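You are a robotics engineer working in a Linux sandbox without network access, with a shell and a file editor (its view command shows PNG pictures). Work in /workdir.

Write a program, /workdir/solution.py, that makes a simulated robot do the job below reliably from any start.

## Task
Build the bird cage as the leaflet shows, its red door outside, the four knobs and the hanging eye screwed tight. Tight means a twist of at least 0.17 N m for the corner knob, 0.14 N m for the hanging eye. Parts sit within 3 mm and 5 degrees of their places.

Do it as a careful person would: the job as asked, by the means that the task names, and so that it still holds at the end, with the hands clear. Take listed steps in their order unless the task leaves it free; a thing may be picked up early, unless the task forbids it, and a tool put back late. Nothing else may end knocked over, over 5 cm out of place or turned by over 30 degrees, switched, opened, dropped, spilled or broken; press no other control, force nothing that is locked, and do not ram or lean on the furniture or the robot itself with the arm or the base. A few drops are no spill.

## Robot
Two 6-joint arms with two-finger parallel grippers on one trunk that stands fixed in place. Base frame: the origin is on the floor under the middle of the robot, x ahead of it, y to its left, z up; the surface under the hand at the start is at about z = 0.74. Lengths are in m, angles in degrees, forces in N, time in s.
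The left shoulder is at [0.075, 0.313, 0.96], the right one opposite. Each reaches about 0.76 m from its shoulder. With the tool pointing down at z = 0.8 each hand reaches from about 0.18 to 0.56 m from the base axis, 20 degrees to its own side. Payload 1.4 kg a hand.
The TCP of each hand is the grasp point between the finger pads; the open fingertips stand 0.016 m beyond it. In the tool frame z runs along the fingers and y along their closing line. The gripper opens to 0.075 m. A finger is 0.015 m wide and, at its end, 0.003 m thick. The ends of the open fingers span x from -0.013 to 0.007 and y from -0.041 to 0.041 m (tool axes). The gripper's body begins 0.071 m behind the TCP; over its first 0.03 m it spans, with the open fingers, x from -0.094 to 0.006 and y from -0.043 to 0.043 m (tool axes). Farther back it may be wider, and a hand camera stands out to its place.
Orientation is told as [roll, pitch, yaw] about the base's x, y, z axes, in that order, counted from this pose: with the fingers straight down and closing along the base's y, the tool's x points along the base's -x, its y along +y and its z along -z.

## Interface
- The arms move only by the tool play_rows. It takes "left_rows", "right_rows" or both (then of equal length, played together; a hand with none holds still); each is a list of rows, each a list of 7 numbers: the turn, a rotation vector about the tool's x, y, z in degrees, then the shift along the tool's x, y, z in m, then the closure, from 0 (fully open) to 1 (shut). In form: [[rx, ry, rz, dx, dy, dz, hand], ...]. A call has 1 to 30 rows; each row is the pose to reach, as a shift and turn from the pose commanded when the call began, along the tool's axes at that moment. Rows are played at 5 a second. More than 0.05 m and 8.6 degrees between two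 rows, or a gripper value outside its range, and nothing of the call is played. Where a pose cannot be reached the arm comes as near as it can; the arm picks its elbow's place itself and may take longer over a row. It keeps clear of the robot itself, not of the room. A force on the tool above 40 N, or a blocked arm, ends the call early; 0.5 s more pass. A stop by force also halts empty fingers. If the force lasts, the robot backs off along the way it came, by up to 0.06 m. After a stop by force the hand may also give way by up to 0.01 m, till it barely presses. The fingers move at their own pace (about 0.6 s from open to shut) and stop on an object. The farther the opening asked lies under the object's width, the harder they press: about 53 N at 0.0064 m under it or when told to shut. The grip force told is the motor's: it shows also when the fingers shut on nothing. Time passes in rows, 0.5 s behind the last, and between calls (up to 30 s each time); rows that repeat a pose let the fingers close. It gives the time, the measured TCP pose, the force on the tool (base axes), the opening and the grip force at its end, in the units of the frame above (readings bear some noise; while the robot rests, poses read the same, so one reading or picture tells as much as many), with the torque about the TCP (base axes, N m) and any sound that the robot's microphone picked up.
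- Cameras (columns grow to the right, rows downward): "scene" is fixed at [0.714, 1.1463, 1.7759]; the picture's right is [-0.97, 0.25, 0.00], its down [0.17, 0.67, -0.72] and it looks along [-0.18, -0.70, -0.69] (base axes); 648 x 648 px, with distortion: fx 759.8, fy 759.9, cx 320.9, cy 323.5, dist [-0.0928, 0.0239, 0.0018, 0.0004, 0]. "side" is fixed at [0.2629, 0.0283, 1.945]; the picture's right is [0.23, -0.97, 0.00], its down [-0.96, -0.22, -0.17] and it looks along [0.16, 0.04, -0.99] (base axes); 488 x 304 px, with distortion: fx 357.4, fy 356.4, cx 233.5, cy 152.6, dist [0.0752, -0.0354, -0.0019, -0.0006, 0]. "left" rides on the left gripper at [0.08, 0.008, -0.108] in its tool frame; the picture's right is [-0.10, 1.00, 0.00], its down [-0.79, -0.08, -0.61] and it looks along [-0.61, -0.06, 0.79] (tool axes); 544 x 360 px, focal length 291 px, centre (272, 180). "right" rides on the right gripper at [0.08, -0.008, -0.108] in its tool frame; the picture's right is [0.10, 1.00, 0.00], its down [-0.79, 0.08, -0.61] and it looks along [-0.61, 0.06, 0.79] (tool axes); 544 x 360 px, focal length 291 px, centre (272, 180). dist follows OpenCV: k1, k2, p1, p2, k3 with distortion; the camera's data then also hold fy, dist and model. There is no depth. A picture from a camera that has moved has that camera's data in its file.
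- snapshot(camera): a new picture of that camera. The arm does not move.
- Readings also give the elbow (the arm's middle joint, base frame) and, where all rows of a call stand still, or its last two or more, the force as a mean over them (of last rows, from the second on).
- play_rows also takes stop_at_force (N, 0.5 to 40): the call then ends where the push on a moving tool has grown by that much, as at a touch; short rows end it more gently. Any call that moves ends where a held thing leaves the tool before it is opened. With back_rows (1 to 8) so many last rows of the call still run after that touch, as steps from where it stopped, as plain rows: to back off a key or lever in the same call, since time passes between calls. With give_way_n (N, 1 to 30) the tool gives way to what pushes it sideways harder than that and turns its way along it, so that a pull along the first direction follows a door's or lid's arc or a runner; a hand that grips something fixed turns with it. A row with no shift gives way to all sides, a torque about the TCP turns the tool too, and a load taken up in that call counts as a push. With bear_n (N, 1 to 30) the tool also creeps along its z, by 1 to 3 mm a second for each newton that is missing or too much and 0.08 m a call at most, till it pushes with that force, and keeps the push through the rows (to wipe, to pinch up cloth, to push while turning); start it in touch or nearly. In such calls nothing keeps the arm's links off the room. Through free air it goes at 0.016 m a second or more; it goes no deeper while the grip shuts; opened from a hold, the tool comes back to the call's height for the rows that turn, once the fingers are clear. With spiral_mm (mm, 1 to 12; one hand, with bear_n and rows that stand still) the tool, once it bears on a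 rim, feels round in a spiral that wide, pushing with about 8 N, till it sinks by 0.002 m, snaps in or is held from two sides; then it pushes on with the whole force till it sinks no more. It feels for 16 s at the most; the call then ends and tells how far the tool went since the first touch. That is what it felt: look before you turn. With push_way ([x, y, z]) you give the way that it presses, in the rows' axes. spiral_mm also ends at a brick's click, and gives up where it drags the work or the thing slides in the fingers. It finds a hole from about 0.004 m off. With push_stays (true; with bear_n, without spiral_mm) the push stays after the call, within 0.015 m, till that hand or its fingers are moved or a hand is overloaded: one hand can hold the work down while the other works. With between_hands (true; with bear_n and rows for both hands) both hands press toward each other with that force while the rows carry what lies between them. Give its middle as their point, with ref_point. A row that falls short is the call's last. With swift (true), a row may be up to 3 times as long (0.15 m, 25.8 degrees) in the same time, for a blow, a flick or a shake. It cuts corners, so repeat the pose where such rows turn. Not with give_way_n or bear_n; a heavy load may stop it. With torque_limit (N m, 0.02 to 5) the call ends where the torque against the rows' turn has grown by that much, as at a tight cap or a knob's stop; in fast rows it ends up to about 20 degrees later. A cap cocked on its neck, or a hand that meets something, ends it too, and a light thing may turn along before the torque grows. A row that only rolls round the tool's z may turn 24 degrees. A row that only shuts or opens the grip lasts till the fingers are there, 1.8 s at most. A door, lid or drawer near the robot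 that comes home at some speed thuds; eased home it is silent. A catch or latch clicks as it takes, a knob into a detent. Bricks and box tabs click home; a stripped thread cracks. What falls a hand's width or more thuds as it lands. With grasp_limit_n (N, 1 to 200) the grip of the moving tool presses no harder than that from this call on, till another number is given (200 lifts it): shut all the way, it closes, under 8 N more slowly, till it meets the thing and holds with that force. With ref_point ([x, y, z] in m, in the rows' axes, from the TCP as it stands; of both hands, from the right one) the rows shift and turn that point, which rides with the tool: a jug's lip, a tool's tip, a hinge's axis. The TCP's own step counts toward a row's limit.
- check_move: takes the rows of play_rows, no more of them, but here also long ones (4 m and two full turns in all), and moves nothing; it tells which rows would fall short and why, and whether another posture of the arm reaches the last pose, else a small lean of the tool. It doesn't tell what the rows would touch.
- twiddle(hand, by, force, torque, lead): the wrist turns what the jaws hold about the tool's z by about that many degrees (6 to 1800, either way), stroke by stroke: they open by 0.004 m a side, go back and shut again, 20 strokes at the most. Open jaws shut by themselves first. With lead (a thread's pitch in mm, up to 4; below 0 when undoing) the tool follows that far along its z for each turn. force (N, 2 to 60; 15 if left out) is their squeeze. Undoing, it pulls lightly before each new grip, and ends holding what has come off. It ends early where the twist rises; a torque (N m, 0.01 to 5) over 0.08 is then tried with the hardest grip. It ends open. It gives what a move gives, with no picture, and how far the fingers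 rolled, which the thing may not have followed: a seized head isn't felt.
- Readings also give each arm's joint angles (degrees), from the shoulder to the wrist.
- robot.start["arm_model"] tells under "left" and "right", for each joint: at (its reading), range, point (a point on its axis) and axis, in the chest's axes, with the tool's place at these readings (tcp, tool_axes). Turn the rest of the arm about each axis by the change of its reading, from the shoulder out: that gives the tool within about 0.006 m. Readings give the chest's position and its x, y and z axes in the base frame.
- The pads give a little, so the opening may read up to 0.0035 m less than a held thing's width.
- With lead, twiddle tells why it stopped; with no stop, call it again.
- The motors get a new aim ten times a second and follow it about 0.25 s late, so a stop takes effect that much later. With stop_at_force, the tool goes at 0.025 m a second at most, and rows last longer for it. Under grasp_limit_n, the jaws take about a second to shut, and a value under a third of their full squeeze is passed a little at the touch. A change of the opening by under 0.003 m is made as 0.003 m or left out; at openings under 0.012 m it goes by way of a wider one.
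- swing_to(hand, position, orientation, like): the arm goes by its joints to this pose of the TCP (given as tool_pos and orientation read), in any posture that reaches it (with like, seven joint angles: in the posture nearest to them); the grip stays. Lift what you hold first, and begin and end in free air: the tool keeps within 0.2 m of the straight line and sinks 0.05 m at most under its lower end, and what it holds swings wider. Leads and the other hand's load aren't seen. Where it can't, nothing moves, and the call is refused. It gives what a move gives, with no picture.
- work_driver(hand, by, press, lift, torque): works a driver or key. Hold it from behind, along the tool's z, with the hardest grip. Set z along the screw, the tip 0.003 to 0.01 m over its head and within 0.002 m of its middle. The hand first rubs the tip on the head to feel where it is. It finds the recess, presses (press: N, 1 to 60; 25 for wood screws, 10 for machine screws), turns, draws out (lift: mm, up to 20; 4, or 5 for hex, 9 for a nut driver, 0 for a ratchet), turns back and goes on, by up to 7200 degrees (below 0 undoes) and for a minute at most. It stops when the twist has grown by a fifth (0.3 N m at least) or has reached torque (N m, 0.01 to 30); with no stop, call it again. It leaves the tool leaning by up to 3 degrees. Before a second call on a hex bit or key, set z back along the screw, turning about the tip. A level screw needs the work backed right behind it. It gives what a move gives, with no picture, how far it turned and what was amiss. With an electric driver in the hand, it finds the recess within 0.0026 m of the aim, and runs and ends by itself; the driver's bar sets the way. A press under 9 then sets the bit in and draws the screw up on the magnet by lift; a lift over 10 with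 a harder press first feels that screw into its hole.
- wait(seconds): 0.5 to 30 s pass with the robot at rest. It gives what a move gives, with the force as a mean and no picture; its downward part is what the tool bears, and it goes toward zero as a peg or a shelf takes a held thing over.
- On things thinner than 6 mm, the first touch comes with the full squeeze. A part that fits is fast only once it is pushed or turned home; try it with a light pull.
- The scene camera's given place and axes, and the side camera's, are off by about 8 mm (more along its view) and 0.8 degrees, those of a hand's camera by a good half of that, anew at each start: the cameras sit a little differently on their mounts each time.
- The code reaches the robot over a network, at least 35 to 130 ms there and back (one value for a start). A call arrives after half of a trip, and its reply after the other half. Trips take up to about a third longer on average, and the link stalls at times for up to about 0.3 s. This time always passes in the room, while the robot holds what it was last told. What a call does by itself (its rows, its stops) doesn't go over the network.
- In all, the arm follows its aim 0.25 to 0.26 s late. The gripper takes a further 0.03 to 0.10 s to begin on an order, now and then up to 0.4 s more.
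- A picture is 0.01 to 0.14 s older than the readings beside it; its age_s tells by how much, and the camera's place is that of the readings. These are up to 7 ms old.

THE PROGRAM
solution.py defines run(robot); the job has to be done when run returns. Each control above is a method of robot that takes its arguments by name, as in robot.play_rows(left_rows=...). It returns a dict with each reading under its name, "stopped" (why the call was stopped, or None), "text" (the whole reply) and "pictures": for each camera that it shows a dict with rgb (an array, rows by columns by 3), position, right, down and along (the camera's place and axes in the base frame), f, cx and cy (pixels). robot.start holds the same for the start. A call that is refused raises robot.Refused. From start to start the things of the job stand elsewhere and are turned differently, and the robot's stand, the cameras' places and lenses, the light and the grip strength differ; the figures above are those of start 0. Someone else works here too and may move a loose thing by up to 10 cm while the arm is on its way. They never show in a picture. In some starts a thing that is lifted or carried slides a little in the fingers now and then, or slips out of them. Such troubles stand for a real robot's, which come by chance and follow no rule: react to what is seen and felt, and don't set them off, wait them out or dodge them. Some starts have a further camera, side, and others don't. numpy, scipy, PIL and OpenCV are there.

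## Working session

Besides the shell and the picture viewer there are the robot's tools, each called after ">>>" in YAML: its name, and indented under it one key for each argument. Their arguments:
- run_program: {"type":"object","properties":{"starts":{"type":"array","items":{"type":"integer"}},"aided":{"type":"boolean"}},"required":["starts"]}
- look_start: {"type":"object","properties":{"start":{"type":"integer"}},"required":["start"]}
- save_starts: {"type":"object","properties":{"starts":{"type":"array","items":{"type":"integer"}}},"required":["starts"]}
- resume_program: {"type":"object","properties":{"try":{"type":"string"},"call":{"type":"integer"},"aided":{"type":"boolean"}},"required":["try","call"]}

Start 0 reads:
clock: 0.0
left_tool_pos: [0.2327, 0.4971, 0.967]
left_orientation: [0.6, 0.3, 0.3]
left_contact_force: [-0.2, 0.2, 0.6]
left_wrist_torque: [0.02, 0.04, 0.01]
left_opening: 0.075
left_grip_force: 0.1
left_joint angles: [-41.9, 4.6, 0.0, 102.9, 72.4, 90.7, -41.7]
left_elbow: [0.09, 0.3271, 1.223]
right_tool_pos: [0.2651, -0.0593, 1.0021]
right_orientation: [-0.6, 0.3, 0.1]
right_contact_force: [0.1, 0.3, -0.6]
right_wrist_torque: [0.01, -0.04, 0.05]
right_opening: 0.075
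right_grip_force: 0.0
right_joint angles: [44.1, 17.4, 0.0, 79.5, 83.8, 90.2, 44.1]
right_elbow: [0.131, -0.231, 1.212]
chest position: [-0.0, 0.0, 0.96]
chest axes: [[1.0, 0.0004, 0.0], [-0.0004, 1.0, 0.0], [0.0, 0.0, 1.0]]
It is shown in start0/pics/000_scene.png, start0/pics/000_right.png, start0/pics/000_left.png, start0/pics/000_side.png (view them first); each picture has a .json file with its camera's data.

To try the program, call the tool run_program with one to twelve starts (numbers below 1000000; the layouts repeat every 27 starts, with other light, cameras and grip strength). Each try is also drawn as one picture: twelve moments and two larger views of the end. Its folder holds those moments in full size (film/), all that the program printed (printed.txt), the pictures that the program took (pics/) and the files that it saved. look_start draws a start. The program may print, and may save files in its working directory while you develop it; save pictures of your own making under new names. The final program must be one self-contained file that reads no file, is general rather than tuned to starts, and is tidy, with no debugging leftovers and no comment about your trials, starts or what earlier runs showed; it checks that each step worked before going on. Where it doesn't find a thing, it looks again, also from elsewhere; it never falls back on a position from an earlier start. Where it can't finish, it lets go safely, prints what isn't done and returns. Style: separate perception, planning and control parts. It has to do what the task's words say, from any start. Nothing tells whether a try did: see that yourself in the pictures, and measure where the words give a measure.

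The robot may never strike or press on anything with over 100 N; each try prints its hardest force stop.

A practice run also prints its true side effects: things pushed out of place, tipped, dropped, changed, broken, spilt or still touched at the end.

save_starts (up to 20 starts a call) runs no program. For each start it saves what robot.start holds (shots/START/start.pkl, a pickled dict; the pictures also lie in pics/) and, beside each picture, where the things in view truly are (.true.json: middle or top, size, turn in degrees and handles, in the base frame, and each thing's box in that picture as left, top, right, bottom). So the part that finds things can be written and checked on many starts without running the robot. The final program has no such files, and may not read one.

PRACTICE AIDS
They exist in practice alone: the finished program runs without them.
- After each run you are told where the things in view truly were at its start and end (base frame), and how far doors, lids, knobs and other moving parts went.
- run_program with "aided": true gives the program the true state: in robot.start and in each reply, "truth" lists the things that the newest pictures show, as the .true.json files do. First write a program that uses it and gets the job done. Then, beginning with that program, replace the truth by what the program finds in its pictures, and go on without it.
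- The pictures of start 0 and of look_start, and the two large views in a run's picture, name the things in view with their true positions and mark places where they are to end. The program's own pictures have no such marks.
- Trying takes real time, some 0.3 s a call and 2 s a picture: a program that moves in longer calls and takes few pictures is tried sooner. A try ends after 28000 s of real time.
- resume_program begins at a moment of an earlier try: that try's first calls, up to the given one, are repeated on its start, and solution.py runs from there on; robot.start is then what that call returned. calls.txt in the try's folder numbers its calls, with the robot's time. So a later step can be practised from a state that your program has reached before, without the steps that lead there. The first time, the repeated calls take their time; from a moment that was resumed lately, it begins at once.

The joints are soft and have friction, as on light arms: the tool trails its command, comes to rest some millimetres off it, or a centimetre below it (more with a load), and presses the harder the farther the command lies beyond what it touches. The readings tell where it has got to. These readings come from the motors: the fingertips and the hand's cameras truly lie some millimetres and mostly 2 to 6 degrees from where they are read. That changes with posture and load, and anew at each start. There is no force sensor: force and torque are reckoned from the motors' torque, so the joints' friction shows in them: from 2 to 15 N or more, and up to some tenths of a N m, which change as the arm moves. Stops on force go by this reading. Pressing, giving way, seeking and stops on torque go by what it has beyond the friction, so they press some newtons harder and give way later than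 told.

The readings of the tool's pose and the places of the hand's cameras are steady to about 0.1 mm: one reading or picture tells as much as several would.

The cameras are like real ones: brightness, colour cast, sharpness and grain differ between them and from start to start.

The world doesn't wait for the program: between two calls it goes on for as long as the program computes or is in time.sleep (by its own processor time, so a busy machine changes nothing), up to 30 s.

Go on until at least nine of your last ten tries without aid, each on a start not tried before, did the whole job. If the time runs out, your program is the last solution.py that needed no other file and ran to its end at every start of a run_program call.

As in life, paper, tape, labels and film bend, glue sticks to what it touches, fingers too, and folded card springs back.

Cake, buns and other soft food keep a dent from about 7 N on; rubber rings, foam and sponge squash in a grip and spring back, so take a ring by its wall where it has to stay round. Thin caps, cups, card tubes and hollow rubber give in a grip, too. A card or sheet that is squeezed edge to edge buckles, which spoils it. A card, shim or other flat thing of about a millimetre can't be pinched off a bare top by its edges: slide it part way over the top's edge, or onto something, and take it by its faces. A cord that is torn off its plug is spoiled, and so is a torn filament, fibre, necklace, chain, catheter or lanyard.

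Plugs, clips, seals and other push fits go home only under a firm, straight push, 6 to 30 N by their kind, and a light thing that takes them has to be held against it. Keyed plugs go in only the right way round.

```bash
cd /workdir; ls -laR . | head -60; nproc; free -g; python3 -c "import numpy, scipy, cv2, PIL; print(numpy.__version__, scipy.__version__, cv2.__version__, PIL.__version__)"; python3 --version
```

```text
.:
total 16
drwxr-xr-x  4 agent agent 4096 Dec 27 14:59 .
drwxr-xr-x 22 root  root  4096 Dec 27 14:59 ..
drwxr-xr-x  2 agent agent 4096 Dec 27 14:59 pics
drwxr-xr-x  3 agent agent 4096 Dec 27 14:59 start0

./pics:
total 8
drwxr-xr-x 2 agent agent 4096 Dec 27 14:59 .
drwxr-xr-x 4 agent agent 4096 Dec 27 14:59 ..

./start0:
total 12
drwxr-xr-x 3 agent agent 4096 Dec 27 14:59 .
drwxr-xr-x 4 agent agent 4096 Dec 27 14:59 ..
drwxr-xr-x 2 agent agent 4096 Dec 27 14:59 pics

./start0/pics:
total 1408
drwxr-xr-x 2 agent agent   4096 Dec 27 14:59 .
drwxr-xr-x 3 agent agent   4096 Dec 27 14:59 ..
-rw-r--r-- 1 agent agent    198 Jan  1  1970 000_left.json
-rw-r--r-- 1 agent agent 320036 Jan  1  1970 000_left.png
-rw-r--r-- 1 agent agent    200 Jan  1  1970 000_right.json
-rw-r--r-- 1 agent agent 249701 Jan  1  1970 000_right.png
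-rw-r--r-- 1 agent agent    275 Jan  1  1970 000_scene.json
-rw-r--r-- 1 agent agent 605373 Jan  1  1970 000_scene.png
-rw-r--r-- 1 agent agent    276 Jan  1  1970 000_side.json
-rw-r--r-- 1 agent agent 237420 Jan  1  1970 000_side.png
2
               total        used        free      shared  buff/cache   available
Mem:               3           0           3           0           0           3
Swap:              0           0           0
2.3.5 1.16.1 4.12.0 12.3.0
Python 3.13.15
```

View /workdir/start0/pics/000_scene.png

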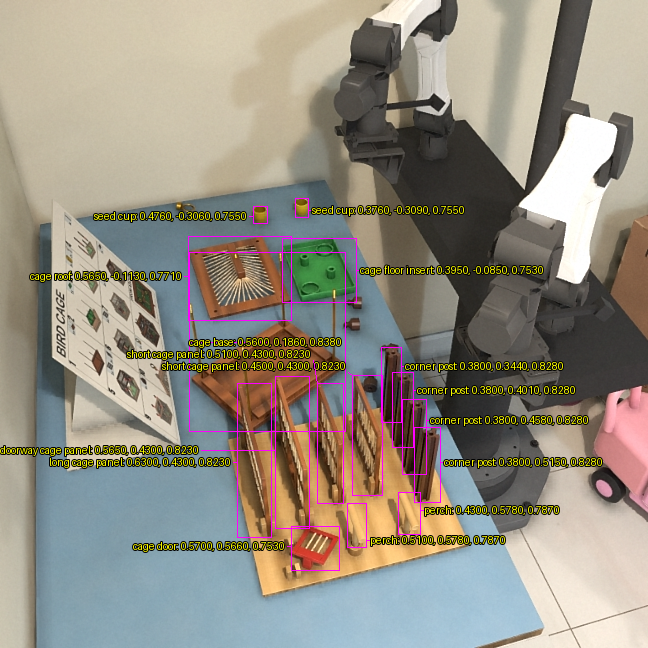

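View /workdir/start0/pics/000_right.png

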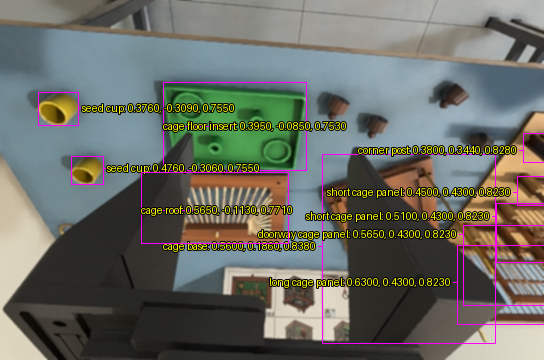

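View /workdir/start0/pics/000_left.png

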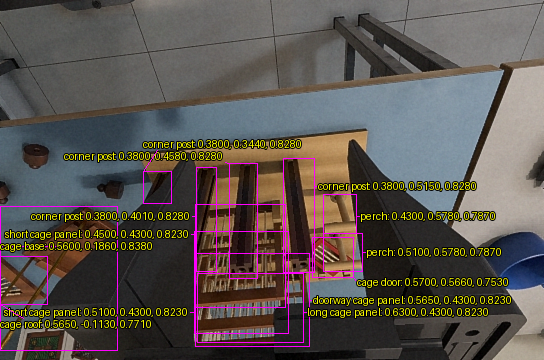

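View /workdir/start0/pics/000_side.png

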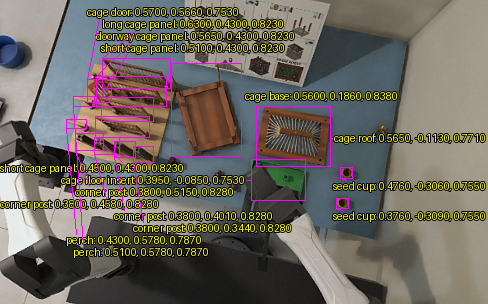

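>>> save_starts:
  starts: [0,1,2,3,4,5,6,7,8,9,10,11,12,13,14,15,16,17,18,19]

```text
shots/0: start.pkl, pics/000_scene.true.json, pics/000_right.true.json, pics/000_left.true.json, pics/000_side.true.json
shots/1: start.pkl, pics/000_scene.true.json, pics/000_right.true.json, pics/000_left.true.json, pics/000_side.true.json
shots/2: start.pkl, pics/000_scene.true.json, pics/000_right.true.json, pics/000_left.true.json, pics/000_side.true.json
shots/3: start.pkl, pics/000_scene.true.json, pics/000_right.true.json, pics/000_left.true.json, pics/000_side.true.json
shots/4: start.pkl, pics/000_scene.true.json, pics/000_right.true.json, pics/000_left.true.json, pics/000_side.true.json
shots/5: start.pkl, pics/000_scene.true.json, pics/000_right.true.json, pics/000_left.true.json, pics/000_side.true.json
shots/6: start.pkl, pics/000_scene.true.json, pics/000_right.true.json, pics/000_left.true.json, pics/000_side.true.json
shots/7: start.pkl, pics/000_scene.true.json, pics/000_right.true.json, pics/000_left.true.json, pics/000_side.true.json
shots/8: start.pkl, pics/000_scene.true.json, pics/000_right.true.json, pics/000_left.true.json, pics/000_side.true.json
shots/9: start.pkl, pics/000_scene.true.json, pics/000_right.true.json, pics/000_left.true.json, pics/000_side.true.json
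shots/10: start.pkl, pics/000_scene.true.json, pics/000_right.true.json, pics/000_left.true.json, pics/000_side.true.json
shots/11: start.pkl, pics/000_scene.true.json, pics/000_right.true.json, pics/000_left.true.json, pics/000_side.true.json
shots/12: start.pkl, pics/000_scene.true.json, pics/000_right.true.json, pics/000_left.true.json, pics/000_side.true.json
shots/13: start.pkl, pics/000_scene.true.json, pics/000_right.true.json, pics/000_left.true.json, pics/000_side.true.json
shots/14: start.pkl, pics/000_scene.true.json, pics/000_right.true.json, pics/000_left.true.json, pics/000_side.true.json
shots/15: start.pkl, pics/000_scene.true.json, pics/000_right.true.json, pics/000_left.true.json, pics/000_side.true.json
shots/16: start.pkl, pics/000_scene.true.json, pics/000_right.true.json, pics/000_left.true.json, pics/000_side.true.json
shots/17: start.pkl, pics/000_scene.true.json, pics/000_right.true.json, pics/000_left.true.json, pics/000_side.true.json
shots/18: start.pkl, pics/000_scene.true.json, pics/000_right.true.json, pics/000_left.true.json, pics/000_side.true.json
shots/19: start.pkl, pics/000_scene.true.json, pics/000_right.true.json, pics/000_left.true.json, pics/000_side.true.json
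```

```bash
cd /workdir; cat start0/pics/*.json; ls -R shots | head -40
```

```text
{"position": [0.1542, 0.5042, 1.0761], "right": [0.0943, 0.9955, 0.0101], "down": [0.791, -0.0811, 0.6064], "along": [0.6045, -0.0492, -0.7951], "f": 290.7, "cx": 272.0, "cy": 180.0, "age_s": 0.035}{"position": [0.1858, -0.0654, 1.1111], "right": [-0.0968, 0.9953, -0.0099], "down": [0.7907, 0.0828, 0.6066], "along": [0.6046, 0.0509, -0.7949], "f": 290.7, "cx": 272.0, "cy": 180.0, "age_s": 0.028}{"position": [0.714, 1.1463, 1.7759], "right": [-0.9691, 0.2468, 0.0], "down": [0.1701, 0.6678, -0.7247], "along": [-0.1788, -0.7022, -0.6891], "f": 759.8, "cx": 320.9, "cy": 323.5, "fy": 759.9, "dist": [-0.0928, 0.0239, 0.0018, 0.0004, 0], "model": "radial", "age_s": 0.102}{"position": [0.2629, 0.0283, 1.945], "right": [0.2256, -0.9742, 0.0], "down": [-0.9604, -0.2224, -0.168], "along": [0.1636, 0.0379, -0.9858], "f": 357.4, "cx": 233.5, "cy": 152.6, "fy": 356.4, "dist": [0.0752, -0.0354, -0.0019, -0.0006, 0], "model": "radial", "age_s": 0.102}shots:
0
1
10
11
12
13
14
15
16
17
18
19
2
3
4
5
6
7
8
9

shots/0:
pics
start.pkl

shots/0/pics:
000_left.json
000_left.png
000_left.true.json
000_right.json
000_right.png
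000_right.true.json
000_scene.json
000_scene.png
000_scene.true.json
000_side.json
000_side.png
000_side.true.json
```

>>> save_starts:
  starts: [20,21,22,23,24,25,26,27,28,29,30,31,32,33,34,35,36,37,38,39]

```text
shots/20: start.pkl, pics/000_scene.true.json, pics/000_right.true.json, pics/000_left.true.json, pics/000_side.true.json
shots/21: start.pkl, pics/000_scene.true.json, pics/000_right.true.json, pics/000_left.true.json, pics/000_side.true.json
shots/22: start.pkl, pics/000_scene.true.json, pics/000_right.true.json, pics/000_left.true.json, pics/000_side.true.json
shots/23: start.pkl, pics/000_scene.true.json, pics/000_right.true.json, pics/000_left.true.json, pics/000_side.true.json
shots/24: start.pkl, pics/000_scene.true.json, pics/000_right.true.json, pics/000_left.true.json, pics/000_side.true.json
shots/25: start.pkl, pics/000_scene.true.json, pics/000_right.true.json, pics/000_left.true.json, pics/000_side.true.json
shots/26: start.pkl, pics/000_scene.true.json, pics/000_right.true.json, pics/000_left.true.json, pics/000_side.true.json
shots/27: start.pkl, pics/000_scene.true.json, pics/000_right.true.json, pics/000_left.true.json, pics/000_side.true.json
shots/28: start.pkl, pics/000_scene.true.json, pics/000_right.true.json, pics/000_left.true.json, pics/000_side.true.json
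shots/29: start.pkl, pics/000_scene.true.json, pics/000_right.true.json, pics/000_left.true.json, pics/000_side.true.json
shots/30: start.pkl, pics/000_scene.true.json, pics/000_right.true.json, pics/000_left.true.json, pics/000_side.true.json
shots/31: start.pkl, pics/000_scene.true.json, pics/000_right.true.json, pics/000_left.true.json, pics/000_side.true.json
shots/32: start.pkl, pics/000_scene.true.json, pics/000_right.true.json, pics/000_left.true.json, pics/000_side.true.json
shots/33: start.pkl, pics/000_scene.true.json, pics/000_right.true.json, pics/000_left.true.json, pics/000_side.true.json
shots/34: start.pkl, pics/000_scene.true.json, pics/000_right.true.json, pics/000_left.true.json, pics/000_side.true.json
shots/35: start.pkl, pics/000_scene.true.json, pics/000_right.true.json, pics/000_left.true.json, pics/000_side.true.json
shots/36: start.pkl, pics/000_scene.true.json, pics/000_right.true.json, pics/000_left.true.json, pics/000_side.true.json
shots/37: start.pkl, pics/000_scene.true.json, pics/000_right.true.json, pics/000_left.true.json, pics/000_side.true.json
shots/38: start.pkl, pics/000_scene.true.json, pics/000_right.true.json, pics/000_left.true.json, pics/000_side.true.json
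shots/39: start.pkl, pics/000_scene.true.json, pics/000_right.true.json, pics/000_left.true.json, pics/000_side.true.json
```

```bash
cd /workdir; cat shots/0/pics/000_scene.true.json; echo; python3 -c "
import pickle,numpy as np
d=pickle.load(open('shots/0/start.pkl','rb'))
for k,v in d.items():
    if k=='pictures':
        for c,p in v.items(): print(c,{a:(b.shape if hasattr(b,'shape') else b) for a,b in p.items()})
    else: print(k,':',v)
"
```

```text
{"time_s": 0.0, "things": [{"name": "cage base", "centre": [0.56, 0.186, 0.838], "size": [0.23, 0.17, 0.196], "yaw": 28.0, "tilt": 0, "foot_top_z": [0.74, 0.936], "box": [189, 252, 345, 431]}, {"name": "cage floor insert", "centre": [0.395, -0.085, 0.753], "size": [0.178, 0.118, 0.026], "yaw": -90.0, "tilt": 0, "foot_top_z": [0.74, 0.766], "box": [282, 238, 356, 302]}, {"name": "short cage panel", "centre": [0.45, 0.43, 0.823], "size": [0.126, 0.006, 0.151], "yaw": -90.0, "tilt": 0, "foot_top_z": [0.748, 0.899], "box": [352, 375, 382, 495]}, {"name": "short cage panel", "centre": [0.51, 0.43, 0.823], "size": [0.126, 0.006, 0.151], "yaw": -90.0, "tilt": 0, "foot_top_z": [0.748, 0.899], "box": [317, 383, 343, 503]}, {"name": "doorway cage panel", "centre": [0.565, 0.43, 0.823], "size": [0.186, 0.016, 0.151], "yaw": -90.0, "tilt": 0, "foot_top_z": [0.748, 0.899], "box": [275, 376, 309, 528]}, {"name": "long cage panel", "centre": [0.63, 0.43, 0.823], "size": [0.186, 0.006, 0.151], "yaw": -90.0, "tilt": 0, "foot_top_z": [0.748, 0.899], "box": [237, 383, 271, 537]}, {"name": "cage door", "centre": [0.57, 0.566, 0.753], "size": [0.052, 0.024, 0.066], "yaw": 143.0, "tilt": 69, "foot_top_z": [0.73, 0.776], "box": [291, 526, 339, 570]}, {"name": "corner post", "centre": [0.38, 0.515, 0.828], "size": [0.02, 0.02, 0.16], "yaw":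 -90.0, "tilt": 0, "foot_top_z": [0.748, 0.908], "box": [414, 427, 440, 502]}, {"name": "corner post", "centre": [0.38, 0.458, 0.828], "size": [0.02, 0.02, 0.16], "yaw": -90.0, "tilt": 0, "foot_top_z": [0.748, 0.908], "box": [402, 399, 426, 474]}, {"name": "corner post", "centre": [0.38, 0.401, 0.828], "size": [0.02, 0.02, 0.16], "yaw": -90.0, "tilt": 0, "foot_top_z": [0.748, 0.908], "box": [392, 372, 413, 447]}, {"name": "corner post", "centre": [0.38, 0.344, 0.828], "size": [0.02, 0.02, 0.16], "yaw": -90.0, "tilt": 0, "foot_top_z": [0.748, 0.908], "box": [381, 347, 401, 422]}, {"name": "perch", "centre": [0.43, 0.578, 0.787], "size": [0.06, 0.012, 0.079], "yaw": -90.0, "tilt": 0, "foot_top_z": [0.748, 0.827], "box": [398, 492, 420, 534]}, {"name": "seed cup", "centre": [0.476, -0.306, 0.755], "size": [0.032, 0.032, 0.03], "yaw": 52.0, "tilt": 0, "foot_top_z": [0.74, 0.77], "box": [253, 206, 267, 223]}, {"name": "perch", "centre": [0.51, 0.578, 0.787], "size": [0.06, 0.012, 0.079], "yaw": -90.0, "tilt": 0, "foot_top_z": [0.748, 0.827], "box": [347, 503, 366, 547]}, {"name": "seed cup", "centre": [0.376, -0.309, 0.755], "size": [0.032, 0.032, 0.03], "yaw": 93.0, "tilt": 0, "foot_top_z": [0.74, 0.77], "box": [295, 198, 308, 217]}, {"name": "cage roof", "centre": [0.565, -0.113, 0.771], "size": [0.23, 0.17, 0.063], "yaw": -87.0, "tilt": 0, "foot_top_z": [0.74, 0.803], "box": [188, 236, 291, 320]}]}
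stopped : None
text : clock: 0.0
left_tool_pos: [0.2327, 0.4971, 0.967]
left_orientation: [0.6, 0.3, 0.3]
left_contact_force: [-0.2, 0.2, 0.6]
left_wrist_torque: [0.02, 0.04, 0.01]
left_opening: 0.075
left_grip_force: 0.1
left_joint angles: [-41.9, 4.6, 0.0, 102.9, 72.4, 90.7, -41.7]
left_elbow: [0.09, 0.3271, 1.223]
right_tool_pos: [0.2651, -0.0593, 1.0021]
right_orientation: [-0.6, 0.3, 0.1]
right_contact_force: [0.1, 0.3, -0.6]
right_wrist_torque: [0.01, -0.04, 0.05]
right_opening: 0.075
right_grip_force: 0.0
right_joint angles: [44.1, 17.4, 0.0, 79.5, 83.8, 90.2, 44.1]
right_elbow: [0.131, -0.231, 1.212]
chest position: [-0.0, 0.0, 0.96]
chest axes: [[1.0, 0.0004, 0.0], [-0.0004, 1.0, 0.0], [0.0, 0.0, 1.0]]
clock : 0.0
left_tool_pos : [0.2327, 0.4971, 0.967]
left_orientation : [0.6, 0.3, 0.3]
left_contact_force : [-0.2, 0.2, 0.6]
left_wrist_torque : [0.02, 0.04, 0.01]
left_opening : 0.075
left_grip_force : 0.1
left_joint angles : [-41.9, 4.6, 0.0, 102.9, 72.4, 90.7, -41.7]
left_elbow : [0.09, 0.3271, 1.223]
right_tool_pos : [0.2651, -0.0593, 1.0021]
right_orientation : [-0.6, 0.3, 0.1]
right_contact_force : [0.1, 0.3, -0.6]
right_wrist_torque : [0.01, -0.04, 0.05]
right_opening : 0.075
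right_grip_force : 0.0
right_joint angles : [44.1, 17.4, 0.0, 79.5, 83.8, 90.2, 44.1]
right_elbow : [0.131, -0.231, 1.212]
chest position : [-0.0, 0.0, 0.96]
chest axes : [[1.0, 0.0004, 0.0], [-0.0004, 1.0, 0.0], [0.0, 0.0, 1.0]]
scene {'position': (3,), 'right': (3,), 'down': (3,), 'along': (3,), 'f': 759.8, 'cx': 320.9, 'cy': 323.5, 'fy': 759.9, 'dist': (5,), 'model': 'radial', 'age_s': 0.102, 'rgb': (648, 648, 3)}
right {'position': (3,), 'right': (3,), 'down': (3,), 'along': (3,), 'f': 290.7, 'cx': 272.0, 'cy': 180.0, 'age_s': 0.028, 'rgb': (360, 544, 3)}
left {'position': (3,), 'right': (3,), 'down': (3,), 'along': (3,), 'f': 290.7, 'cx': 272.0, 'cy': 180.0, 'age_s': 0.035, 'rgb': (360, 544, 3)}
side {'position': (3,), 'right': (3,), 'down': (3,), 'along': (3,), 'f': 357.4, 'cx': 233.5, 'cy': 152.6, 'fy': 356.4, 'dist': (5,), 'model': 'radial', 'age_s': 0.102, 'rgb': (304, 488, 3)}
arm_model : {'left': {'at': [-41.91, 4.56, 0.0, 102.87, 72.43, 90.66, -41.66], 'range': [[-148.0, 173.0], [-88.0, 118.0], [0.0, 0.0], [2.0, 175.0], [-88.0, 88.0], [2.0, 178.0], [-118.0, 118.0]], 'point': [[0.06, 0.3, -0.0409], [0.0749, 0.3133, 0.0], [0.0749, 0.3133, 0.0], [0.0905, 0.3274, 0.2632], [0.2779, 0.4955, 0.247], [0.3074, 0.522, 0.1731], [0.2778, 0.496, 0.1377]], 'axis': [[0.0, 0.0, -1.0], [-0.668, 0.7442, 0.0], [0.0, 0.0, 0.0], [-0.668, 0.7442, 0.0], [-0.668, 0.7442, 0.0], [0.7442, 0.668, 0.0024], [0.0058, -0.0102, 0.9999]], 'slides': [False, False, False, False, False, False, False], 'tcp': [0.233, 0.4972, 0.007], 'tool_axes': [[-1.0, -0.0045, 0.0058], [-0.0044, 0.9999, 0.0102], [-0.0058, 0.0102, -0.9999]]}, 'right': {'at': [44.11, 17.37, 0.0, 79.51, 83.8, 90.24, 44.06], 'range': [[-148.0, 173.0], [-88.0, 118.0], [0.0, 0.0], [2.0, 175.0], [-88.0, 88.0], [2.0, 178.0], [-118.0, 118.0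]], 'point': [[0.06, -0.3, -0.0409], [0.0743, -0.2861, 0.0], [0.0743, -0.2861, 0.0], [0.1309, -0.2312, 0.252], [0.3107, -0.0569, 0.2822], [0.3385, -0.03, 0.2077], [0.3099, -0.0579, 0.1729]], 'axis': [[0.0, 0.0, 1.0], [-0.6961, 0.718, 0.0], [0.0, 0.0, 0.0], [-0.6961, 0.718, 0.0], [-0.6961, 0.718, 0.0], [-0.7179, -0.696, 0.0119], [-0.0056, -0.0113, -0.9999]], 'slides': [False, False, False, False, False, False, False], 'tcp': [0.2652, -0.0594, 0.0421], 'tool_axes': [[-1.0, -0.0008, 0.0056], [-0.0009, 0.9999, -0.0113], [-0.0056, -0.0113, -0.9999]]}}
```

View /workdir/shots/0/pics/000_scene.png

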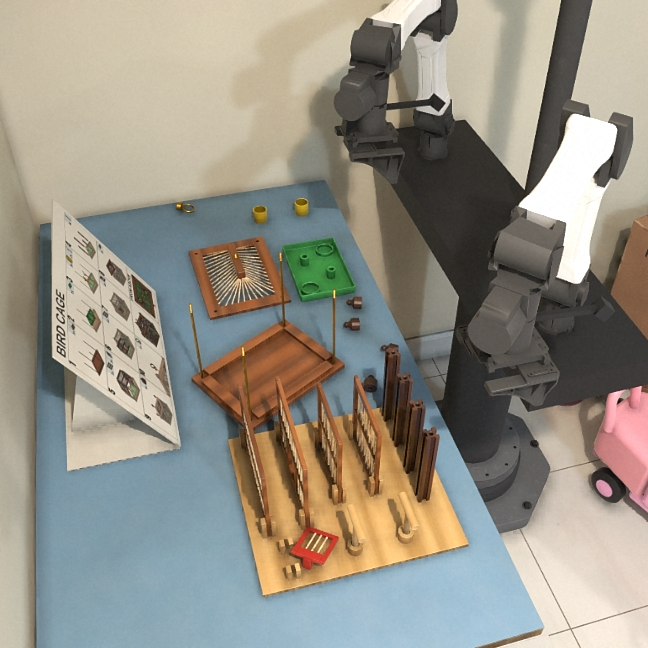

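```bash
cd /workdir; mkdir -p tmp; python3 -c "
import json,glob
for s in range(0,28):
    import os
    things={}
    print('start',s, [os.path.basename(f) for f in sorted(glob.glob(f'shots/{s}/pics/*.png'))])
    T=json.load(open(f'shots/{s}/pics/000_scene.true.json'))['things']
    if s<6:
      for t in T: print('   ',t['name'],t['centre'],t['size'],t['yaw'],t['tilt'],t['foot_top_z'], {k:v for k,v in t.items() if k not in ('name','centre','size','yaw','tilt','foot_top_z','box')})
"
python3 -c "
import cv2,numpy as np
for k in range(3):
    ims=[cv2.imread(f'/workdir/shots/{s}/pics/000_scene.png') for s in range(k*9,k*9+9)]
    print([i.shape for i in ims])
    ims=[cv2.resize(i,(600,600)) for i in ims]
    cv2.imwrite(f'/workdir/tmp/m{k}.png',np.vstack([np.hstack(ims[r*3:r*3+3]) for r in range(3)]))
"
```

```text
start 0 ['000_left.png', '000_right.png', '000_scene.png', '000_side.png']
    cage base [0.56, 0.186, 0.838] [0.23, 0.17, 0.196] 28.0 0 [0.74, 0.936] {}
    cage floor insert [0.395, -0.085, 0.753] [0.178, 0.118, 0.026] -90.0 0 [0.74, 0.766] {}
    short cage panel [0.45, 0.43, 0.823] [0.126, 0.006, 0.151] -90.0 0 [0.748, 0.899] {}
    short cage panel [0.51, 0.43, 0.823] [0.126, 0.006, 0.151] -90.0 0 [0.748, 0.899] {}
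    doorway cage panel [0.565, 0.43, 0.823] [0.186, 0.016, 0.151] -90.0 0 [0.748, 0.899] {}
    long cage panel [0.63, 0.43, 0.823] [0.186, 0.006, 0.151] -90.0 0 [0.748, 0.899] {}
    cage door [0.57, 0.566, 0.753] [0.052, 0.024, 0.066] 143.0 69 [0.73, 0.776] {}
    corner post [0.38, 0.515, 0.828] [0.02, 0.02, 0.16] -90.0 0 [0.748, 0.908] {}
    corner post [0.38, 0.458, 0.828] [0.02, 0.02, 0.16] -90.0 0 [0.748, 0.908] {}
    corner post [0.38, 0.401, 0.828] [0.02, 0.02, 0.16] -90.0 0 [0.748, 0.908] {}
    corner post [0.38, 0.344, 0.828] [0.02, 0.02, 0.16] -90.0 0 [0.748, 0.908] {}
    perch [0.43, 0.578, 0.787] [0.06, 0.012, 0.079] -90.0 0 [0.748, 0.827] {}
    seed cup [0.476, -0.306, 0.755] [0.032, 0.032, 0.03] 52.0 0 [0.74, 0.77] {}
    perch [0.51, 0.578, 0.787] [0.06, 0.012, 0.079] -90.0 0 [0.748, 0.827] {}
    seed cup [0.376, -0.309, 0.755] [0.032, 0.032, 0.03] 93.0 0 [0.74, 0.77] {}
    cage roof [0.565, -0.113, 0.771] [0.23, 0.17, 0.063] -87.0 0 [0.74, 0.803] {}
start 1 ['000_left.png', '000_right.png', '000_scene.png', '000_side.png']
    cage base [0.571, 0.163, 0.838] [0.23, 0.17, 0.196] 8.0 0 [0.74, 0.936] {}
    cage floor insert [0.392, -0.127, 0.753] [0.178, 0.118, 0.026] -89.0 0 [0.74, 0.766] {}
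    short cage panel [0.45, 0.38, 0.823] [0.126, 0.006, 0.151] -90.0 0 [0.748, 0.899] {}
    short cage panel [0.51, 0.38, 0.823] [0.126, 0.006, 0.151] -90.0 0 [0.748, 0.899] {}
    doorway cage panel [0.565, 0.38, 0.823] [0.186, 0.016, 0.151] -90.0 0 [0.748, 0.899] {}
    long cage panel [0.63, 0.38, 0.823] [0.186, 0.006, 0.151] -90.0 0 [0.748, 0.899] {}
    cage door [0.338, 0.601, 0.745] [0.052, 0.024, 0.066] -67.0 69 [0.722, 0.768] {}
    corner post [0.38, 0.465, 0.828] [0.02, 0.02, 0.16] -90.0 0 [0.748, 0.908] {}
    corner post [0.38, 0.408, 0.828] [0.02, 0.02, 0.16] -90.0 0 [0.748, 0.908] {}
    corner post [0.38, 0.351, 0.828] [0.02, 0.02, 0.16] -90.0 0 [0.748, 0.908] {}
    corner post [0.38, 0.294, 0.828] [0.02, 0.02, 0.16] -90.0 0 [0.748, 0.908] {}
    perch [0.43, 0.528, 0.787] [0.06, 0.012, 0.079] -90.0 0 [0.748, 0.827] {}
    seed cup [0.424, -0.267, 0.755] [0.032, 0.032, 0.03] 47.0 0 [0.74, 0.77] {}
    perch [0.51, 0.528, 0.787] [0.06, 0.012, 0.079] -90.0 0 [0.748, 0.827] {}
    seed cup [0.572, -0.37, 0.755] [0.032, 0.032, 0.03] -11.0 0 [0.74, 0.77] {}
    cage roof [0.579, -0.153, 0.771] [0.23, 0.17, 0.063] -84.0 0 [0.74, 0.803] {}
start 2 ['000_left.png', '000_right.png', '000_scene.png', '000_side.png']
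    cage base [0.596, -0.046, 0.838] [0.23, 0.17, 0.196] -179.0 0 [0.74, 0.936] {}
    cage floor insert [0.388, -0.271, 0.753] [0.178, 0.118, 0.026] 90.0 0 [0.74, 0.766] {}
    short cage panel [0.45, 0.28, 0.823] [0.126, 0.006, 0.151] -90.0 0 [0.748, 0.899] {}
    short cage panel [0.51, 0.28, 0.823] [0.126, 0.006, 0.151] -90.0 0 [0.748, 0.899] {}
    doorway cage panel [0.565, 0.28, 0.823] [0.186, 0.016, 0.151] -90.0 0 [0.748, 0.899] {}
    long cage panel [0.63, 0.28, 0.823] [0.186, 0.006, 0.151] -90.0 0 [0.748, 0.899] {}
    cage door [0.401, 0.512, 0.745] [0.052, 0.024, 0.066] 113.0 69 [0.722, 0.768] {}
    corner post [0.38, 0.365, 0.828] [0.02, 0.02, 0.16] -90.0 0 [0.748, 0.908] {}
    corner post [0.38, 0.308, 0.828] [0.02, 0.02, 0.16] -90.0 0 [0.748, 0.908] {}
    corner post [0.38, 0.251, 0.828] [0.02, 0.02, 0.16] -90.0 0 [0.748, 0.908] {}
    corner post [0.38, 0.194, 0.828] [0.02, 0.02, 0.16] -90.0 0 [0.748, 0.908] {}
    perch [0.43, 0.428, 0.787] [0.06, 0.012, 0.079] -90.0 0 [0.748, 0.827] {}
    seed cup [0.45, -0.472, 0.755] [0.032, 0.032, 0.03] -49.0 0 [0.74, 0.77] {}
    perch [0.51, 0.428, 0.787] [0.06, 0.012, 0.079] -90.0 0 [0.748, 0.827] {}
    seed cup [0.52, -0.51, 0.755] [0.032, 0.032, 0.03] 6.0 0 [0.74, 0.77] {}
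    cage roof [0.599, -0.291, 0.771] [0.23, 0.17, 0.063] -81.0 0 [0.74, 0.803] {}
start 3 ['000_left.png', '000_right.png', '000_scene.png', '000_side.png']
    cage base [0.552, 0.08, 0.838] [0.23, 0.17, 0.196] 70.0 0 [0.74, 0.936] {}
    cage floor insert [0.393, -0.258, 0.753] [0.178, 0.118, 0.026] 90.0 0 [0.74, 0.766] {}
    short cage panel [0.45, 0.33, 0.823] [0.126, 0.006, 0.151] -90.0 0 [0.748, 0.899] {}
    short cage panel [0.51, 0.33, 0.823] [0.126, 0.006, 0.151] -90.0 0 [0.748, 0.899] {}
    doorway cage panel [0.565, 0.33, 0.823] [0.186, 0.016, 0.151] -90.0 0 [0.748, 0.899] {}
    long cage panel [0.63, 0.33, 0.823] [0.186, 0.006, 0.151] -90.0 0 [0.748, 0.899] {}
    cage door [0.443, 0.598, 0.745] [0.052, 0.024, 0.066] -46.0 69 [0.722, 0.768] {}
    corner post [0.38, 0.415, 0.828] [0.02, 0.02, 0.16] -90.0 0 [0.748, 0.908] {}
    corner post [0.38, 0.358, 0.828] [0.02, 0.02, 0.16] -90.0 0 [0.748, 0.908] {}
    corner post [0.38, 0.301, 0.828] [0.02, 0.02, 0.16] -90.0 0 [0.748, 0.908] {}
    corner post [0.38, 0.244, 0.828] [0.02, 0.02, 0.16] -90.0 0 [0.748, 0.908] {}
    perch [0.43, 0.478, 0.787] [0.06, 0.012, 0.079] -90.0 0 [0.748, 0.827] {}
    seed cup [0.444, -0.38, 0.755] [0.032, 0.032, 0.03] -92.0 0 [0.74, 0.77] {}
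    perch [0.51, 0.478, 0.787] [0.06, 0.012, 0.079] -90.0 0 [0.748, 0.827] {}
    seed cup [0.508, -0.464, 0.755] [0.032, 0.032, 0.03] -155.0 0 [0.74, 0.77] {}
    cage roof [0.568, -0.202, 0.771] [0.23, 0.17, 0.063] -96.0 0 [0.74, 0.803] {}
start 4 ['000_left.png', '000_right.png', '000_scene.png', '000_side.png']
    cage base [0.569, 0.089, 0.838] [0.23, 0.17, 0.196] -178.0 0 [0.74, 0.936] {}
    cage floor insert [0.31, -0.167, 0.753] [0.178, 0.118, 0.026] -90.0 0 [0.74, 0.766] {}
    short cage panel [0.4, 0.33, 0.823] [0.126, 0.006, 0.151] -90.0 0 [0.748, 0.899] {}
    short cage panel [0.46, 0.33, 0.823] [0.126, 0.006, 0.151] -90.0 0 [0.748, 0.899] {}
    doorway cage panel [0.515, 0.33, 0.823] [0.186, 0.016, 0.151] -90.0 0 [0.748, 0.899] {}
    long cage panel [0.58, 0.33, 0.823] [0.186, 0.006, 0.151] -90.0 0 [0.748, 0.899] {}
    cage door [0.704, 0.353, 0.745] [0.052, 0.024, 0.066] 49.0 69 [0.722, 0.768] {}
    corner post [0.33, 0.415, 0.828] [0.02, 0.02, 0.16] -90.0 0 [0.748, 0.908] {}
    corner post [0.33, 0.358, 0.828] [0.02, 0.02, 0.16] -90.0 0 [0.748, 0.908] {}
    corner post [0.33, 0.301, 0.828] [0.02, 0.02, 0.16] -90.0 0 [0.748, 0.908] {}
    corner post [0.33, 0.244, 0.828] [0.02, 0.02, 0.16] -90.0 0 [0.748, 0.908] {}
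    perch [0.38, 0.478, 0.787] [0.06, 0.012, 0.079] -90.0 0 [0.748, 0.827] {}
    seed cup [0.308, -0.313, 0.755] [0.032, 0.032, 0.03] 147.0 0 [0.74, 0.77] {}
    perch [0.46, 0.478, 0.787] [0.06, 0.012, 0.079] -90.0 0 [0.748, 0.827] {}
    seed cup [0.542, -0.408, 0.755] [0.032, 0.032, 0.03] 128.0 0 [0.74, 0.77] {}
    cage roof [0.555, -0.183, 0.771] [0.23, 0.17, 0.063] 179.0 0 [0.74, 0.803] {}
start 5 ['000_left.png', '000_right.png', '000_scene.png', '000_side.png']
    cage base [0.491, 0.005, 0.838] [0.23, 0.17, 0.196] 160.0 0 [0.74, 0.936] {}
    cage floor insert [0.329, -0.25, 0.753] [0.178, 0.118, 0.026] -85.0 0 [0.74, 0.766] {}
    short cage panel [0.4, 0.28, 0.823] [0.126, 0.006, 0.151] -90.0 0 [0.748, 0.899] {}
    short cage panel [0.46, 0.28, 0.823] [0.126, 0.006, 0.151] -90.0 0 [0.748, 0.899] {}
    doorway cage panel [0.515, 0.28, 0.823] [0.186, 0.016, 0.151] -90.0 0 [0.748, 0.899] {}
    long cage panel [0.58, 0.28, 0.823] [0.186, 0.006, 0.151] -90.0 0 [0.748, 0.899] {}
    cage door [0.468, 0.509, 0.745] [0.052, 0.024, 0.066] -137.0 69 [0.722, 0.768] {}
    corner post [0.33, 0.365, 0.828] [0.02, 0.02, 0.16] -90.0 0 [0.748, 0.908] {}
    corner post [0.33, 0.308, 0.828] [0.02, 0.02, 0.16] -90.0 0 [0.748, 0.908] {}
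    corner post [0.33, 0.251, 0.828] [0.02, 0.02, 0.16] -90.0 0 [0.748, 0.908] {}
    corner post [0.33, 0.194, 0.828] [0.02, 0.02, 0.16] -90.0 0 [0.748, 0.908] {}
    perch [0.38, 0.428, 0.787] [0.06, 0.012, 0.079] -90.0 0 [0.748, 0.827] {}
    seed cup [0.439, -0.23, 0.755] [0.032, 0.032, 0.03] 13.0 0 [0.74, 0.77] {}
    perch [0.46, 0.428, 0.787] [0.06, 0.012, 0.079] -90.0 0 [0.748, 0.827] {}
    seed cup [0.472, -0.399, 0.755] [0.032, 0.032, 0.03] 9.0 0 [0.74, 0.77] {}
    cage roof [0.601, -0.254, 0.771] [0.23, 0.17, 0.063] -95.0 0 [0.74, 0.803] {}
start 6 ['000_left.png', '000_right.png', '000_scene.png', '000_side.png']
start 7 ['000_left.png', '000_right.png', '000_scene.png', '000_side.png']
start 8 ['000_left.png', '000_right.png', '000_scene.png', '000_side.png']
start 9 ['000_left.png', '000_right.png', '000_scene.png', '000_side.png']
start 10 ['000_left.png', '000_right.png', '000_scene.png', '000_side.png']
start 11 ['000_left.png', '000_right.png', '000_scene.png', '000_side.png']
start 12 ['000_left.png', '000_right.png', '000_scene.png', '000_side.png']
start 13 ['000_left.png', '000_right.png', '000_scene.png', '000_side.png']
start 14 ['000_left.png', '000_right.png', '000_scene.png', '000_side.png']
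start 15 ['000_left.png', '000_right.png', '000_scene.png', '000_side.png']
start 16 ['000_left.png', '000_right.png', '000_scene.png', '000_side.png']
start 17 ['000_left.png', '000_right.png', '000_scene.png', '000_side.png']
start 18 ['000_left.png', '000_right.png', '000_scene.png', '000_side.png']
start 19 ['000_left.png', '000_right.png', '000_scene.png', '000_side.png']
start 20 ['000_left.png', '000_right.png', '000_scene.png', '000_side.png']
start 21 ['000_left.png', '000_right.png', '000_scene.png', '000_side.png']
start 22 ['000_left.png', '000_right.png', '000_scene.png', '000_side.png']
start 23 ['000_left.png', '000_right.png', '000_scene.png', '000_side.png']
start 24 ['000_left.png', '000_right.png', '000_scene.png', '000_side.png']
start 25 ['000_left.png', '000_right.png', '000_scene.png', '000_side.png']
start 26 ['000_left.png', '000_right.png', '000_scene.png', '000_side.png']
start 27 ['000_left.png', '000_right.png', '000_scene.png', '000_side.png']
[(648, 648, 3), (648, 648, 3), (648, 648, 3), (648, 648, 3), (648, 648, 3), (648, 648, 3), (648, 648, 3), (648, 648, 3), (648, 648, 3)]
[(648, 648, 3), (648, 648, 3), (648, 648, 3), (648, 648, 3), (648, 648, 3), (648, 648, 3), (648, 648, 3), (648, 648, 3), (648, 648, 3)]
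[(648, 648, 3), (648, 648, 3), (648, 648, 3), (648, 648, 3), (648, 648, 3), (648, 648, 3), (648, 648, 3), (648, 648, 3), (648, 648, 3)]
```

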